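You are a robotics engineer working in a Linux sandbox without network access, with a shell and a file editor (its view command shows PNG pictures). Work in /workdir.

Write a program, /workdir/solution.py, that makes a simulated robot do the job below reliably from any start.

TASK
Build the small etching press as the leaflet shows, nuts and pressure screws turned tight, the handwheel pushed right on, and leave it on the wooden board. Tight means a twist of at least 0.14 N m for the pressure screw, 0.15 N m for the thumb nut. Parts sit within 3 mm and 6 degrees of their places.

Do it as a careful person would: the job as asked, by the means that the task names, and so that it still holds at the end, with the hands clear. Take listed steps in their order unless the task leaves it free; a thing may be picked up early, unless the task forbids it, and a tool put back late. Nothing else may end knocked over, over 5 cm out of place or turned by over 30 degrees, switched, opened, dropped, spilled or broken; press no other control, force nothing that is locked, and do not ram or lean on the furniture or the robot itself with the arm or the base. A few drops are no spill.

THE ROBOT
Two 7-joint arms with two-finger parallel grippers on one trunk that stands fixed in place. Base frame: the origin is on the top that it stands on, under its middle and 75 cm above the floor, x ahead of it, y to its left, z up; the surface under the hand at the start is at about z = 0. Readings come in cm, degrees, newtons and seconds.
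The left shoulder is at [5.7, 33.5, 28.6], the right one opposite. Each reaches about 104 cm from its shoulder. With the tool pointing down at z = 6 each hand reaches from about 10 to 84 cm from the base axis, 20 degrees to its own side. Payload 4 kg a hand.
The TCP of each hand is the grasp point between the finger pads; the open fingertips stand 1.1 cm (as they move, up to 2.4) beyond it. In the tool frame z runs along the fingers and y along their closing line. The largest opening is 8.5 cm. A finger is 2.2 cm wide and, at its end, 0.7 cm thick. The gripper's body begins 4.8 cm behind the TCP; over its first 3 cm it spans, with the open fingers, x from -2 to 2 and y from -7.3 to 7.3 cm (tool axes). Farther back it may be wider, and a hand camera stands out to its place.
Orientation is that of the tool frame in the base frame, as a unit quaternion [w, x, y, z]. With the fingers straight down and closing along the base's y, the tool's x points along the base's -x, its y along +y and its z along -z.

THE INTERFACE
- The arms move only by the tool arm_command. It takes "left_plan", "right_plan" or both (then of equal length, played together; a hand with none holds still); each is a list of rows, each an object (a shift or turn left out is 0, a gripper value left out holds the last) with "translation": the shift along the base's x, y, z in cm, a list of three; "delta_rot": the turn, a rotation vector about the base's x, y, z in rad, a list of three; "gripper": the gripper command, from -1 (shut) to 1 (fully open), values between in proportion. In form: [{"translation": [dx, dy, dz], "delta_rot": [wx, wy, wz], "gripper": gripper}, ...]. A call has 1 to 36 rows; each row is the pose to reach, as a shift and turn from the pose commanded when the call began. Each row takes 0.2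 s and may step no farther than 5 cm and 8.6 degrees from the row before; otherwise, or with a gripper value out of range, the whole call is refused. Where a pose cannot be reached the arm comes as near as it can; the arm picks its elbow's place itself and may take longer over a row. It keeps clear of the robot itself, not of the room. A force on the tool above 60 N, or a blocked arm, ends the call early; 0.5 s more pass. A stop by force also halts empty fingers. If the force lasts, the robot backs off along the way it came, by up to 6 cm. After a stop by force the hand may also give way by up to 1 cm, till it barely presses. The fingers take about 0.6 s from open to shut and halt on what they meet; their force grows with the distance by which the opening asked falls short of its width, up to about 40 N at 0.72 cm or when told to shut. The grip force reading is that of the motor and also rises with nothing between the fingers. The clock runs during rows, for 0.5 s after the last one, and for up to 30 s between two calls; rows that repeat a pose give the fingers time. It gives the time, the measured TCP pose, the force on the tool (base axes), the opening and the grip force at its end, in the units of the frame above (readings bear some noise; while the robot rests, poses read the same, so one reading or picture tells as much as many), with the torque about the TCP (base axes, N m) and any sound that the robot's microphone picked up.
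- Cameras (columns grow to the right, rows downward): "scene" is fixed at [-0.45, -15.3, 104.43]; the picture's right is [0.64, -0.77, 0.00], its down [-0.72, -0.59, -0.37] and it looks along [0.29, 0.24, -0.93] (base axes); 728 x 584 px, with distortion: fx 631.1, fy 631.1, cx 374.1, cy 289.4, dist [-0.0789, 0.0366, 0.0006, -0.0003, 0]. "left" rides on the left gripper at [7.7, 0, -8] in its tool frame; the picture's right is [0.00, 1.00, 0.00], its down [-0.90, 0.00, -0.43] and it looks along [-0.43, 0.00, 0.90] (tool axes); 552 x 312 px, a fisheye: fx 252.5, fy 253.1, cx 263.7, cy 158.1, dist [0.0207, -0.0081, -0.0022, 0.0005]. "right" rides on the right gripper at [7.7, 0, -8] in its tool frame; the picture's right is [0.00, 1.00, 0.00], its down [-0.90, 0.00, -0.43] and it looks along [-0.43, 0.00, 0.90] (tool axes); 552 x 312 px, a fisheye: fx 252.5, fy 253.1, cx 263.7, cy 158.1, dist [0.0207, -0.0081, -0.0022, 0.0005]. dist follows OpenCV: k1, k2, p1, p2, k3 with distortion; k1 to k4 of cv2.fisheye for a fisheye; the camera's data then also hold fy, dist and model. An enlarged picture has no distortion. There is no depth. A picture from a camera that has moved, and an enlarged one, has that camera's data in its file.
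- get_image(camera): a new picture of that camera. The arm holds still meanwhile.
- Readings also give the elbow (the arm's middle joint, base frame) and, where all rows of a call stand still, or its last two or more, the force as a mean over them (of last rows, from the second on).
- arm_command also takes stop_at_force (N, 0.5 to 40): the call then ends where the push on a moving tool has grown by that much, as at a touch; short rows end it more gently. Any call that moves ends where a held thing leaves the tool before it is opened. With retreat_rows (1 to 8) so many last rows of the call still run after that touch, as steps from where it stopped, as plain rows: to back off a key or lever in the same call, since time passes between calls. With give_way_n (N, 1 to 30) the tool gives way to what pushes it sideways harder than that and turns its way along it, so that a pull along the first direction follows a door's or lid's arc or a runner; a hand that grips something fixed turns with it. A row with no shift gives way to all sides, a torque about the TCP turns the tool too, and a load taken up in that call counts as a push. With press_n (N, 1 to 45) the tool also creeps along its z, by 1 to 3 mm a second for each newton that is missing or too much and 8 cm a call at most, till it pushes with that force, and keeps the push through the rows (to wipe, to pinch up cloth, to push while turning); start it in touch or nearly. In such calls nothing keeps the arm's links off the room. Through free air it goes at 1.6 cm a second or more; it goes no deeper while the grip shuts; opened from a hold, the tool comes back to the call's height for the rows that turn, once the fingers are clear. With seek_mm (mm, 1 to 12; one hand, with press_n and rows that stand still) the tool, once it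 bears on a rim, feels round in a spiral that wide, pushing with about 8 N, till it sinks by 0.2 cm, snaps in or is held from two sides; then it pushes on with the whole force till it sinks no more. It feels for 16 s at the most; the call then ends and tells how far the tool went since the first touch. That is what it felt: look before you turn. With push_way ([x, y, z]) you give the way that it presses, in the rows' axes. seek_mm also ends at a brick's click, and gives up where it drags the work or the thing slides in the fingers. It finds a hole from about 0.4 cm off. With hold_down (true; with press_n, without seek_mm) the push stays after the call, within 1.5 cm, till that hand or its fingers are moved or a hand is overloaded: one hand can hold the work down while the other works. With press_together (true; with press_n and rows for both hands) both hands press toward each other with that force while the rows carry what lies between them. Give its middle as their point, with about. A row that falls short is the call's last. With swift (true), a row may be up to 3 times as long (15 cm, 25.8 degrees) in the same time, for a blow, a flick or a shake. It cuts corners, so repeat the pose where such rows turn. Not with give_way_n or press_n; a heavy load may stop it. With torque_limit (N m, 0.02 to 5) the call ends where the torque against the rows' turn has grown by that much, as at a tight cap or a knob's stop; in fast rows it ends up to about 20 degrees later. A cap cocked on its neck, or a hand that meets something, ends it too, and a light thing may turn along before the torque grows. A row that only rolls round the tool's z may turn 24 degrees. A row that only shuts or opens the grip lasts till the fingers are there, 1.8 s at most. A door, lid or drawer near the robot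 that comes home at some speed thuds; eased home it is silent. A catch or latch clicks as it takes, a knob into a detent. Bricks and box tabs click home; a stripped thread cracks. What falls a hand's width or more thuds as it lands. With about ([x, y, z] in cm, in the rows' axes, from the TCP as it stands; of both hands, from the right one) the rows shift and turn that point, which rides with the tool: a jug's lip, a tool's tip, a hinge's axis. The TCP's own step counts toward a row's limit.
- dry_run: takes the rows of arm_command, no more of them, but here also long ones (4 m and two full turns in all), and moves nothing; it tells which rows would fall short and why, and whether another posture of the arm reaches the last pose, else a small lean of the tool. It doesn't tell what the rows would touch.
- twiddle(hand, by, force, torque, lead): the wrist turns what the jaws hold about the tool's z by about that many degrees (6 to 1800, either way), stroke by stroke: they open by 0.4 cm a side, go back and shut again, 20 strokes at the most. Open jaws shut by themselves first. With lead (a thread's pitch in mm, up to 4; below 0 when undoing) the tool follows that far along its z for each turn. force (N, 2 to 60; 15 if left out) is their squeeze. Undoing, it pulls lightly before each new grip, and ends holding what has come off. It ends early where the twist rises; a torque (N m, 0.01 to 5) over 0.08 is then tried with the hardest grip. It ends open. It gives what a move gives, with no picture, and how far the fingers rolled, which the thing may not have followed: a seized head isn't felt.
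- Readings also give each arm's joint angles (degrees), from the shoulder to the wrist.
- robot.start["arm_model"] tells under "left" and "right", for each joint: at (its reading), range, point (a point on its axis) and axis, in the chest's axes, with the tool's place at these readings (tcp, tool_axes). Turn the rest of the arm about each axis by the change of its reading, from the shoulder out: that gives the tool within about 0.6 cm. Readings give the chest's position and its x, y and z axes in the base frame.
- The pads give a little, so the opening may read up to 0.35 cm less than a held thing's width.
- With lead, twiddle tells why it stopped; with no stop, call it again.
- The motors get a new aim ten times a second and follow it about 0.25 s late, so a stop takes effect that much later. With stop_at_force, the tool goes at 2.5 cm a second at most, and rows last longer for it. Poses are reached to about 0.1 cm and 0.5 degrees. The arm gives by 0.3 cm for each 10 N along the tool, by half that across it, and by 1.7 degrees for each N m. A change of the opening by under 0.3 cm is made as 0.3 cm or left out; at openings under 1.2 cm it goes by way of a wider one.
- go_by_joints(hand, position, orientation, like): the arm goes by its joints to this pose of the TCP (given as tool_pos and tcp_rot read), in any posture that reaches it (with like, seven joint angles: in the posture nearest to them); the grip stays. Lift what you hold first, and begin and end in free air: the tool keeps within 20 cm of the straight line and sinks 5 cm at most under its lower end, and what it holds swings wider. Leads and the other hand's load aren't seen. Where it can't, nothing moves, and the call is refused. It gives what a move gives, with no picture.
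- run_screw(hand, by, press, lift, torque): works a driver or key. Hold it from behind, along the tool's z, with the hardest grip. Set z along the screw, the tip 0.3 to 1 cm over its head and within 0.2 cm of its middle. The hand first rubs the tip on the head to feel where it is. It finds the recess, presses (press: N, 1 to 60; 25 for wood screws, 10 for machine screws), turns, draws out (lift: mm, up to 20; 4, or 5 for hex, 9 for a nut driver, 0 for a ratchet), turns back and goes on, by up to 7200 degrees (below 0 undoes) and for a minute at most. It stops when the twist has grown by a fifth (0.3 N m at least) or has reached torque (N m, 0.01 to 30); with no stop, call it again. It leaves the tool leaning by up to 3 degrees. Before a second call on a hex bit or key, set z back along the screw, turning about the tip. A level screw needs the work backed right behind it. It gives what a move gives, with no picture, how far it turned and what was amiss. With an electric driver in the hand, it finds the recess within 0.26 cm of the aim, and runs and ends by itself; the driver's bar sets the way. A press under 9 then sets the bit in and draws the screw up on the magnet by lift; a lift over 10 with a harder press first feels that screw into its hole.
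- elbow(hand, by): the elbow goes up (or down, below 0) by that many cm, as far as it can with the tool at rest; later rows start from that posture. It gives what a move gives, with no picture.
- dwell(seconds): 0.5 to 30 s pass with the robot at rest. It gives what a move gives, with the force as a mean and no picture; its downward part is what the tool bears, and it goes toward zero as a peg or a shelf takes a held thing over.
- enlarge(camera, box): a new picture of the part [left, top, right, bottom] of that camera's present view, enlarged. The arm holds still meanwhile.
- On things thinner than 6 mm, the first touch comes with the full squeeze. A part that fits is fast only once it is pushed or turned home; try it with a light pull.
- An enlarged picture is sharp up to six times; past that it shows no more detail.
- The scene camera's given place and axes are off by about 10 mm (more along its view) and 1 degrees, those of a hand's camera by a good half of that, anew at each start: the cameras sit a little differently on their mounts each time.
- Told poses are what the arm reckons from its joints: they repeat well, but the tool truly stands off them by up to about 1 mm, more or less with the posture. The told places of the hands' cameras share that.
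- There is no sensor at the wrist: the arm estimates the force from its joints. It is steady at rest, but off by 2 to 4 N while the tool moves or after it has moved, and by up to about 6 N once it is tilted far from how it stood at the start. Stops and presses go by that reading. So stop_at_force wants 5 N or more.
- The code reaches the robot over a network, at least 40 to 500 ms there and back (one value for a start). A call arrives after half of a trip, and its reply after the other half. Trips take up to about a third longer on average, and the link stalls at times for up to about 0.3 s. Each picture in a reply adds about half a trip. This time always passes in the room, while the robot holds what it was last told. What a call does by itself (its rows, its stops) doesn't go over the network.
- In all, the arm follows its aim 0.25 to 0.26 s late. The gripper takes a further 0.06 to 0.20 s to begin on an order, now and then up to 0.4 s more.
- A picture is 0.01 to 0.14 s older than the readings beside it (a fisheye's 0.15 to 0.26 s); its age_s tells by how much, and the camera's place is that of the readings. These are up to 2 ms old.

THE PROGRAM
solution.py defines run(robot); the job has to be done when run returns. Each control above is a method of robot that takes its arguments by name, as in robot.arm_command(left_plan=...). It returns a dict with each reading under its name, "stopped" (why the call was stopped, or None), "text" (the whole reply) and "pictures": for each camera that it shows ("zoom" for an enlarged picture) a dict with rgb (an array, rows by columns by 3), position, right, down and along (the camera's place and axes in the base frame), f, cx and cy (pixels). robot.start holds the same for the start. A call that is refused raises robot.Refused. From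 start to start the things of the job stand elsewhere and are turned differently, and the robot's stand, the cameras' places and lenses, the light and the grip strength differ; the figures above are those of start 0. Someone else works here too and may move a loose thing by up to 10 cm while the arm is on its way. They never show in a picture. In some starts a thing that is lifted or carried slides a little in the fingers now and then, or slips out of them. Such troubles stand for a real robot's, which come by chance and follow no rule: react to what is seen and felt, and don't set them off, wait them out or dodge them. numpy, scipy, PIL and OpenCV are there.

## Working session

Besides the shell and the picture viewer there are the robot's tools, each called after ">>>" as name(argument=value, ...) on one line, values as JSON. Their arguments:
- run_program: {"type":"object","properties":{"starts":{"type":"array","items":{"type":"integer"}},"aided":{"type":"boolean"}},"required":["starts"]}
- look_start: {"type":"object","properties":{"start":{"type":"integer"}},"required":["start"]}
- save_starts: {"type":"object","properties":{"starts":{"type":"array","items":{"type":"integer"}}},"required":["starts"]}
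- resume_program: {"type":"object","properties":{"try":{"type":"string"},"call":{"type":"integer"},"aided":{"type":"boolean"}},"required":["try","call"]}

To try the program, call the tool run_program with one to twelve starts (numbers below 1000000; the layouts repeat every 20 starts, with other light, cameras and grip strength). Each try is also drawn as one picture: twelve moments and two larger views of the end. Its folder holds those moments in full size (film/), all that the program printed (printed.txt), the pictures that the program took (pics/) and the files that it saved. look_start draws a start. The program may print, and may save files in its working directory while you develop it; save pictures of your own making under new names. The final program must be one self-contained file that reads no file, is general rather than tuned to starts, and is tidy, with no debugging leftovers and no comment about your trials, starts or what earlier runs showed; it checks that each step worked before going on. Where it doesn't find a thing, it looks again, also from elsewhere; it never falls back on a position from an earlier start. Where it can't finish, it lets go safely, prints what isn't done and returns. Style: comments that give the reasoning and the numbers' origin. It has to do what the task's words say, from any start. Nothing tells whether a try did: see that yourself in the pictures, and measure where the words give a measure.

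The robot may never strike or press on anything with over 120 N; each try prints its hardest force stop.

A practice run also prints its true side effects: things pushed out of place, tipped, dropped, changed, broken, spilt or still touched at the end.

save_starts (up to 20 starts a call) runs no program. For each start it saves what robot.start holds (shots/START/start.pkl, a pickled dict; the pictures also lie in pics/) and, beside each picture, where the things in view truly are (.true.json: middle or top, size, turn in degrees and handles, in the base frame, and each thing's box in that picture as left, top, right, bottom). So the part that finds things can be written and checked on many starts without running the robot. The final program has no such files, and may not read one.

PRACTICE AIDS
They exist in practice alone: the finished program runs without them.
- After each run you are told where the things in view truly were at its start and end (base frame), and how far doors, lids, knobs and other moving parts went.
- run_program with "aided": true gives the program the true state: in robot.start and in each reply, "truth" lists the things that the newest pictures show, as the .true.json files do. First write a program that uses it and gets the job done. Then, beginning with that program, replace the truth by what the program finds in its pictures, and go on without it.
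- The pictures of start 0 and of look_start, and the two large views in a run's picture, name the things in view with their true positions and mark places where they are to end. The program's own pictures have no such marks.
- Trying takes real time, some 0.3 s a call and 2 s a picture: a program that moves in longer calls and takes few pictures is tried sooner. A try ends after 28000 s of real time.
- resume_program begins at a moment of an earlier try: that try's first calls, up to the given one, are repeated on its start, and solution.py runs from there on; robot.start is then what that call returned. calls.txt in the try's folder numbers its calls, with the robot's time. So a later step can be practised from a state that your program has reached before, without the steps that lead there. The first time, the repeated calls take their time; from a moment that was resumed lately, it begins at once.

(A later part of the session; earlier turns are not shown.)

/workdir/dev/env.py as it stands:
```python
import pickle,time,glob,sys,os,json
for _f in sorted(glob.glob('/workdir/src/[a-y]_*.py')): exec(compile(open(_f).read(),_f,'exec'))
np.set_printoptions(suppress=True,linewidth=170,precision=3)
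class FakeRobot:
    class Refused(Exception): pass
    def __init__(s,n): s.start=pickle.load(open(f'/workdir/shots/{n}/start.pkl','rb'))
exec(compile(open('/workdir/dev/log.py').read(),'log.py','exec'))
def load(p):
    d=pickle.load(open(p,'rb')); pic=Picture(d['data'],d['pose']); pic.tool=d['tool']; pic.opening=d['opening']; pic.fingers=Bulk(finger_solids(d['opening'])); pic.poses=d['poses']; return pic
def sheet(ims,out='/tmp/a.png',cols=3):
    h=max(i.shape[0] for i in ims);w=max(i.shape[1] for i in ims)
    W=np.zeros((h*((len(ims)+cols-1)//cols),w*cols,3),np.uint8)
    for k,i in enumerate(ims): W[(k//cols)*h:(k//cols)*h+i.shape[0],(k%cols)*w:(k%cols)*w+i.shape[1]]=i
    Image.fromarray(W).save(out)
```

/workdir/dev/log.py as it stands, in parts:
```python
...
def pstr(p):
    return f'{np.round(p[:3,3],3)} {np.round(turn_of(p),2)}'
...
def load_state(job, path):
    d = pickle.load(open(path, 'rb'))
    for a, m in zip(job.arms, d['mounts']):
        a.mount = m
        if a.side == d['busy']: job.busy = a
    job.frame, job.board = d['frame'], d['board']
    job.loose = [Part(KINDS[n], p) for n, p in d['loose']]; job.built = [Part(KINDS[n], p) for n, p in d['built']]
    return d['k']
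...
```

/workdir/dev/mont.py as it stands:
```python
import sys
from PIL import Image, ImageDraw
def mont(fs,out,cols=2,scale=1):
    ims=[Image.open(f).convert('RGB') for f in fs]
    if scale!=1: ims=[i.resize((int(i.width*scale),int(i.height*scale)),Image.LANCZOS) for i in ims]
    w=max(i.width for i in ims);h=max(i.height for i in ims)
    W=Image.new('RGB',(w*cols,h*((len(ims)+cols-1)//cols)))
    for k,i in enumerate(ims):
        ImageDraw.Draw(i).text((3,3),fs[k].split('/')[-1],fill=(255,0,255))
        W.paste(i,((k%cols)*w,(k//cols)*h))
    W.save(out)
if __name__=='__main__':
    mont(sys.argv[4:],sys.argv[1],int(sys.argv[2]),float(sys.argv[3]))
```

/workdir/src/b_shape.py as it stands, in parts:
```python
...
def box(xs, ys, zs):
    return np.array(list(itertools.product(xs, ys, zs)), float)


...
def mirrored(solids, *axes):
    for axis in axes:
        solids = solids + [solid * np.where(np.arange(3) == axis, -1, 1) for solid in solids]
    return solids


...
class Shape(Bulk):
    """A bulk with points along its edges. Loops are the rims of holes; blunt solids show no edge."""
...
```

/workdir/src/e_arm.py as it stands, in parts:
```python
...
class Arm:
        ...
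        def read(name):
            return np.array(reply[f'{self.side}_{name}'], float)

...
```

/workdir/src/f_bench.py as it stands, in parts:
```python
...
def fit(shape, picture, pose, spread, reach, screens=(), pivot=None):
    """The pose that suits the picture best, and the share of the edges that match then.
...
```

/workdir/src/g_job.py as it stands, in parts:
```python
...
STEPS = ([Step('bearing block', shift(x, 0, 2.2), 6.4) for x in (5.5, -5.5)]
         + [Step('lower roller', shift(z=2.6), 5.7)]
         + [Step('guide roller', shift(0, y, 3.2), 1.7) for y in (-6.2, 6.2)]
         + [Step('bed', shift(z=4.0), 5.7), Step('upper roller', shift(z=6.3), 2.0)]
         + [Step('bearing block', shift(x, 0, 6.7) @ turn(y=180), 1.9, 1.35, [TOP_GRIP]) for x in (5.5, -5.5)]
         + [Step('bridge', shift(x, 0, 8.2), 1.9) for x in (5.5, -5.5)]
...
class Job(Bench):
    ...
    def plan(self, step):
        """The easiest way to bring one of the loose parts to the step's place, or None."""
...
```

```bash
cd /workdir; cat runs/013_start0/log.txt | cut -c1-230 | sed -e 's/ M \[.*\] w/ w/' | awk '/ off /{printf "   off %s %s %s %s\n",$3,$4,$5,$6;next}{printf "%s%s",$0,(/ (on|push|touch) left/?"":"\n")}'; python3 dev/mont.py /tmp/a.png 3 0.9 $(ls runs/013_start0/v*.jpg)
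```

```text
[6|2085s] hex [31.736 11.131  7.34 ] [-7.76  0.05 -0.56] 0.962 [-0.082  0.013  6.393] [-7.78  0.   -0.03] -> v001_hex
[6|2085s] plan handwheel 1.379 left [ 23.402 -20.93    5.589] [  -0.35   -0.08 -179.38] 0.000
[10|2091s] take [ 23.784 -20.871   4.861] [-0.01  0.12  0.19] -> v002_take
[14|2096s] down left [ 23.44 -20.87   5.61] [  -0.18   -0.18 -179.54] F [ 2.1 -0.7  1.1] w 8.510 0.100
[15|2097s] shut left [ 23.44 -20.89   5.62] [  -0.18    0.   -179.54] F [ 2.2 -0.8  1.3] w 8.000 39.000
[20|2104s] wheel [19.876 11.167 12.3  ] [-6.95 -0.15 -1.02] [31.851 11.111  0.937] [ 0.03  0.02 -0.5 ] 0.716 0.845 [-11.943  -0.061  11.351] [-6.97 -0.19 -0.48] slid [-0.095  0.008  0.058] [0.5  0.   0.45] -> v003_wheel
   off [-2.789 0.063 0.062] [-0.
[26|2111s] on left [21.21 11.35  8.12] [   0.    -12.94 -179.19] F [ 1.1  0.6 -1. ] w 8.000 39.900   off [-2.639 0.053 0.032] [-0.
[27|2112s] on left [21.36 11.32  8.12] [   0.    -12.94 -179.19] F [-1.8  0.9 -0.8] w 8.000 40.000   off [-2.489 0.023 0.032] [-0.
[28|2113s] on left [21.47 11.34  8.1 ] [  -0.18  -12.94 -179.19] F [-3.2  1.  -0.7] w 8.000 39.700   off [-2.379 0.043 0.012] [-0.
[29|2114s] on left [21.55 11.32  8.12] [  -0.18  -12.94 -179.19] F [-4.8  0.9 -2.3] w 8.000 39.100   off [-2.299 0.023 0.032] [-0.
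[30|2115s] on left [21.7  11.36  8.07] [  -0.54  -12.95 -179.3 ] F [-5.   0.1 -2.1] w 8.000 38.900   off [-2.149 0.063 -0.018] [-0.
[31|2117s] on left [21.74 11.36  8.06] [  -0.72  -12.78 -179.43] F [-7.4 -0.1 -2.3] w 8.000 38.800   off [-2.109 0.063 -0.028] [0.114
[32|2118s] on left [21.85 11.36  8.04] [  -0.72  -12.78 -179.43] F [-7.7 -0.8 -2.3] w 8.000 39.700   off [-1.999 0.063 -0.048] [0.114
[33|2119s] on left [21.94 11.38  8.02] [  -0.72  -12.78 -179.43] F [-8.2 -0.8 -1.5] w 8.000 39.700   off [-1.909 0.083 -0.068] [0.114
[34|2120s] on left [22.06 11.39  8.03] [  -0.9   -12.79 -179.54] F [-9.9 -1.6 -1.5] w 8.000 39.500   off [-1.789 0.093 -0.058] [0.114
[35|2121s] on left [22.19 11.39  8.02] [  -0.9   -12.79 -179.54] F [-9.3 -1.  -1.9] w 8.000 39.400   off [-1.659 0.093 -0.068] [0.114
[36|2122s] on left [22.32 11.37  8.02] [  -0.9   -12.79 -179.54] F [-9.3 -0.4 -1.6] w 8.000 39.700   off [-1.529 0.073 -0.068] [0.114
[37|2124s] on left [22.45 11.4   8.02] [  -0.9   -12.79 -179.54] F [-8.1  0.6 -1.3] w 8.000 39.700   off [-1.399 0.103 -0.068] [0.114
[38|2125s] on left [22.57 11.39  8.02] [  -0.9   -12.79 -179.54] F [-8.2  1.4 -1.2] w 8.000 40.100   off [-1.279 0.093 -0.068] [0.114
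[39|2126s] on left [22.7  11.41  8.02] [  -0.9   -12.79 -179.54] F [-9.1  1.  -1.6] w 8.000 39.600   off [-1.149 0.113 -0.068] [0.114
[40|2127s] on left [22.84 11.39  8.02] [  -0.9   -12.79 -179.54] F [-8.8  1.1 -0.8] w 8.000 39.700   off [-1.009 0.093 -0.068] [0.114
[41|2128s] on left [23.03 11.38  8.01] [  -0.9   -12.79 -179.54] F [-8.5  1.  -0.6] w 8.000 39.600   off [-0.819 0.083 -0.078] [0.114
[42|2128s] part [31.874 11.132  0.888] [ 0.01  0.02 -0.51] 0.891 -> v004_part
   <46 arm_command> stopped in row 15 (left hand): the force on the tool changed by as much as was asked; the commanded pose now lies on the row's line, as far along as the tool got
[46|2136s] touch left [21.68 11.2   8.17] [  0.36   0.   179.77] F [ 0.9 -0.1  0.1] w 6.440 0.000   off [-0.773 0.01 0.027] [-0.025
[47|2137s] push left [21.69 11.2   8.17] [  0.54  -0.18 179.77] F [-1.5 -0.4  0.6] w 6.440 0.000   off [-0.763 0.01 0.027] [0.09
[48|2139s] push left [21.7  11.21  8.17] [  0.54  -0.18 179.66] F [-4.4 -1.   0.9] w 6.440 0.000   off [-0.753 0.02 0.027] [0.09
[49|2140s] push left [21.73 11.22  8.16] [  0.72  -0.18 179.65] F [-6.  -1.3  1.4] w 6.440 0.000   off [-0.723 0.03 0.017] [0.091
[50|2141s] push left [21.85 11.24  8.18] [  0.9   -0.36 179.54] F [-6.3 -1.7 -1. ] w 6.440 0.000   off [-0.603 0.05 0.037] [0.206
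[51|2142s] push left [22.   11.24  8.16] [  0.9   -0.18 179.54] F [-7.1 -1.9  0. ] w 6.440 0.100   off [-0.453 0.05 0.017] [0.091
[52|2143s] push left [22.17 11.25  8.18] [  0.9   -0.36 179.54] F [-7.2 -2.  -1.5] w 6.440 0.000   off [-0.283 0.06 0.037] [0.206
[53|2144s] push left [22.3  11.25  8.14] [  0.72  -0.18 179.54] F [-7.2 -2.   0.3] w 6.440 0.100   off [-0.153 0.06 -0.003] [0.091
[54|2146s] push left [22.46 11.25  8.18] [  0.9   -0.36 179.54] F [-7.6 -3.1 -1.7] w 6.440 0.100   off [0.007 0.06 0.037] [0.206
[55|2147s] push left [22.57 11.25  8.16] [  0.9   -0.36 179.54] F [-8.9 -3.  -1.4] w 6.440 0.600   off [0.117 0.06 0.017] [0.206
[56|2148s] push left [22.58 11.25  8.17] [  0.9   -0.36 179.42] F [-11.3  -3.6  -2.9] w 6.440 0.100   off [0.127 0.06 0.027] [
[57|2149s] push left [22.6  11.26  8.17] [  1.08  -0.36 179.31] F [-14.1  -4.2  -2.6] w 6.440 0.100   off [0.147 0.07 0.027] [
[58|2150s] push left [22.62 11.26  8.17] [  1.26  -0.54 179.31] F [-16.9  -4.7  -2.2] w 6.440 0.300   off [0.167 0.07 0.027] [
[59|2151s] push left [22.65 11.27  8.16] [  1.25  -0.54 179.19] F [-20.1  -4.8   0.9] w 6.440 0.400   off [0.197 0.08 0.017] [
[60|2152s] push left [22.67 11.28  8.17] [  1.61  -0.54 179.08] F [-22.7  -5.8  -1. ] w 6.440 0.600   off [0.217 0.09 0.027] [
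[61|2154s] push left [22.74 11.32  8.16] [  1.61  -0.54 179.08] F [-23.7  -5.8   1.6] w 6.440 0.000   off [0.287 0.13 0.017] [
[62|2154s] push [32.088 11.201  0.919] [ 0.03  0.   -0.64] 0.848 -> v005_push
[65|2158s] regrip left [22.87 11.22  7.97] [ -0.54  -0.18 179.43] F [ 1.   1.  -0.4] w 7.880 39.100
[66|2159s] pull left [22.76 11.23  7.96] [ -0.72  -0.18 179.54] F [ 3.5  1.8 -0.8] w 7.880 39.800
[67|2160s] pull left [22.75 11.23  7.96] [ -0.72   0.   179.54] F [ 5.4  2.2 -0.7] w 7.880 39.900
[68|2161s] pull left [22.75 11.22  7.95] [ -0.72  -0.18 179.54] F [ 7.4  3.9 -0.8] w 7.880 39.300
[69|2162s] pull left [22.65 11.21  7.94] [ -0.72  -0.18 179.54] F [ 9.9  4.1 -1.4] w 7.880 39.700
[70|2163s] pull left [22.56 11.18  7.96] [ -0.9    0.   179.42] F [ 9.   3.1 -1.4] w 7.880 39.300
[71|2164s] pull left [22.4  11.2   7.98] [ -0.9    0.   179.42] F [ 8.8  3.1 -1. ] w 7.880 39.500
[78|2175s] end [23.992 11.177  7.212] [-8.19 -0.12 -0.54] [32.061 11.145  0.933] [ 0.02  0.01 -0.65] 0.935 0.986 [-8.07  -0.057  6.278] [-8.21 -0.18  0.11] -> v006_end
```

View /tmp/a.png

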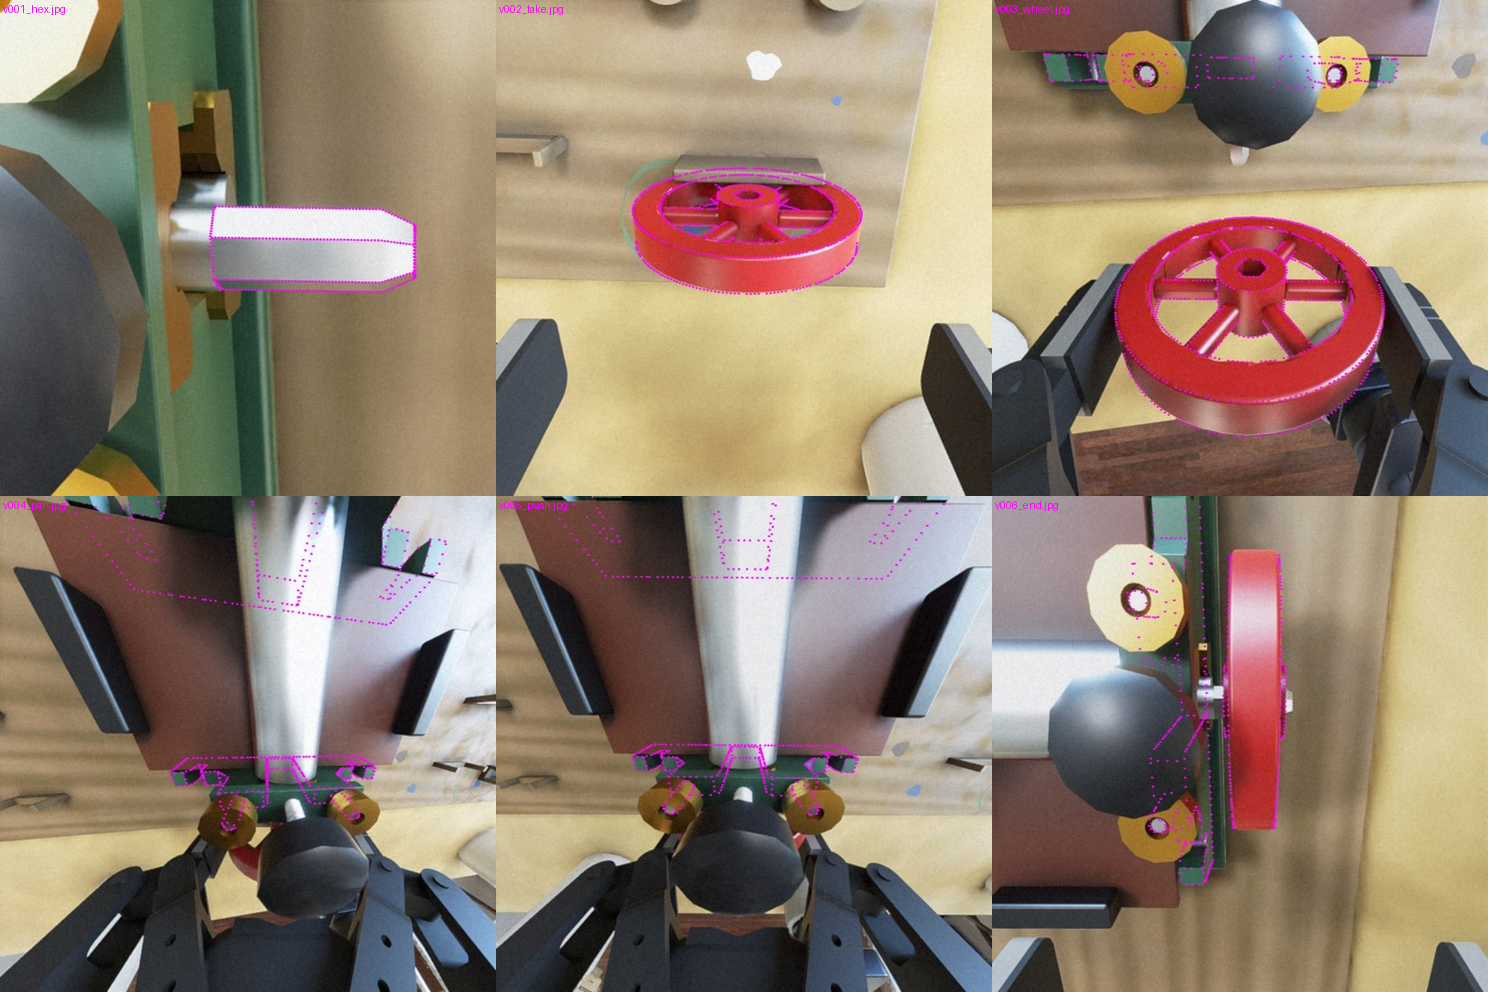

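```bash
cd /workdir
cat > /tmp/t1.py <<'EOF'
exec(open('/workdir/dev/env.py').read())
import cProfile, pstats
os.chdir('/tmp')
job = Job(FakeRobot(0)); load_state(job, '/workdir/runs/008_start0/state0.pkl')
for th in (.5,.55,.6):
    bed = Shape('brown', [box((-4.9, 4.9), (-9, 9), (0, th))] + mirrored([box((-2.5, 2.5), (7.8, 9), (th, 2.2))], 1))
    for f in ('v041_take','v042_sight','v043_seated'):
        p = load(f'/workdir/runs/008_start0/{f}.pkl')
        pose, m = fit(bed, p, p.poses[0], [.3,.3,.3,1,1,1], .3)
        print(th, f, pstr(pose), round(m,3))
t=time.time(); 
pr=cProfile.Profile(); pr.enable()
job.plan(STEPS[0]); print(time.time()-t); job.plan(STEPS[3]); print(time.time()-t); job.plan(STEPS[11]); print(time.time()-t)
pr.disable(); pstats.Stats(pr).sort_stats('cumtime').print_stats(14)
EOF
python3 /tmp/t1.py 2>&1 | cut -c1-150
```

```text
0.5 v041_take [41.322 34.586  1.996] [ 0.01  1.22 -0.28] 0.758
0.5 v042_sight [31.774 11.194 12.052] [  -1.53    0.85 -179.94] 0.596
0.5 v043_seated [31.815 11.08   4.814] [-0.11  0.17 -0.08] 0.651
0.55 v041_take [41.321 34.588  1.984] [ 0.02  0.73 -0.2 ] 0.756
0.55 v042_sight [31.78  11.202 12.043] [  0.65  -0.93 179.98] 0.628
0.55 v043_seated [31.831 11.081  4.797] [-0.22  0.09 -0.06] 0.663
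0.6 v041_take [41.327 34.593  1.977] [ 0.06  0.24 -0.17] 0.756
0.6 v042_sight [31.782 11.203 12.037] [   0.11    0.95 -179.99] 0.691
0.6 v043_seated [31.807 11.077  4.699] [-0.13  0.19 -0.07] 0.709
1.272792100906372
2.831265926361084
4.329111576080322
         2058172 function calls (2057422 primitive calls) in 4.329 seconds

   Ordered by: cumulative time
   List reduced from 219 to 14 due to restriction <14>

   ncalls  tottime  percall  cumtime  percall filename:lineno(function)
        3    0.015    0.005    4.329    1.443 /workdir/src/g_job.py:53(plan)
     1132    0.007    0.000    4.231    0.004 /workdir/src/f_bench.py:249(strain)
      925    0.149    0.000    2.367    0.003 /workdir/src/f_bench.py:200(room)
3562/2824    0.004    0.000    2.312    0.001 {built-in method builtins.min}
     1107    0.003    0.000    2.310    0.002 /workdir/src/f_bench.py:256(<genexpr>)
     1042    0.069    0.000    1.837    0.002 /workdir/src/e_arm.py:74(solve)
     7119    0.567    0.000    1.783    0.000 /workdir/src/b_shape.py:37(distance)
     4194    0.336    0.000    1.160    0.000 /workdir/src/e_arm.py:64(forward)
     7119    1.008    0.000    1.008    0.000 {method 'reduceat' of 'numpy.ufunc' objects}
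      187    0.001    0.000    0.464    0.002 /workdir/src/f_bench.py:228(aloft)
      187    0.006    0.000    0.463    0.002 /workdir/src/f_bench.py:217(raised)
     5220    0.129    0.000    0.433    0.000 /workdir/src/a_base.py:52(turn_of)
    29358    0.076    0.000    0.313    0.000 /workdir/src/a_base.py:22(turn)
    43189    0.254    0.000    0.254    0.000 {method 'reduce' of 'numpy.ufunc' objects}
```

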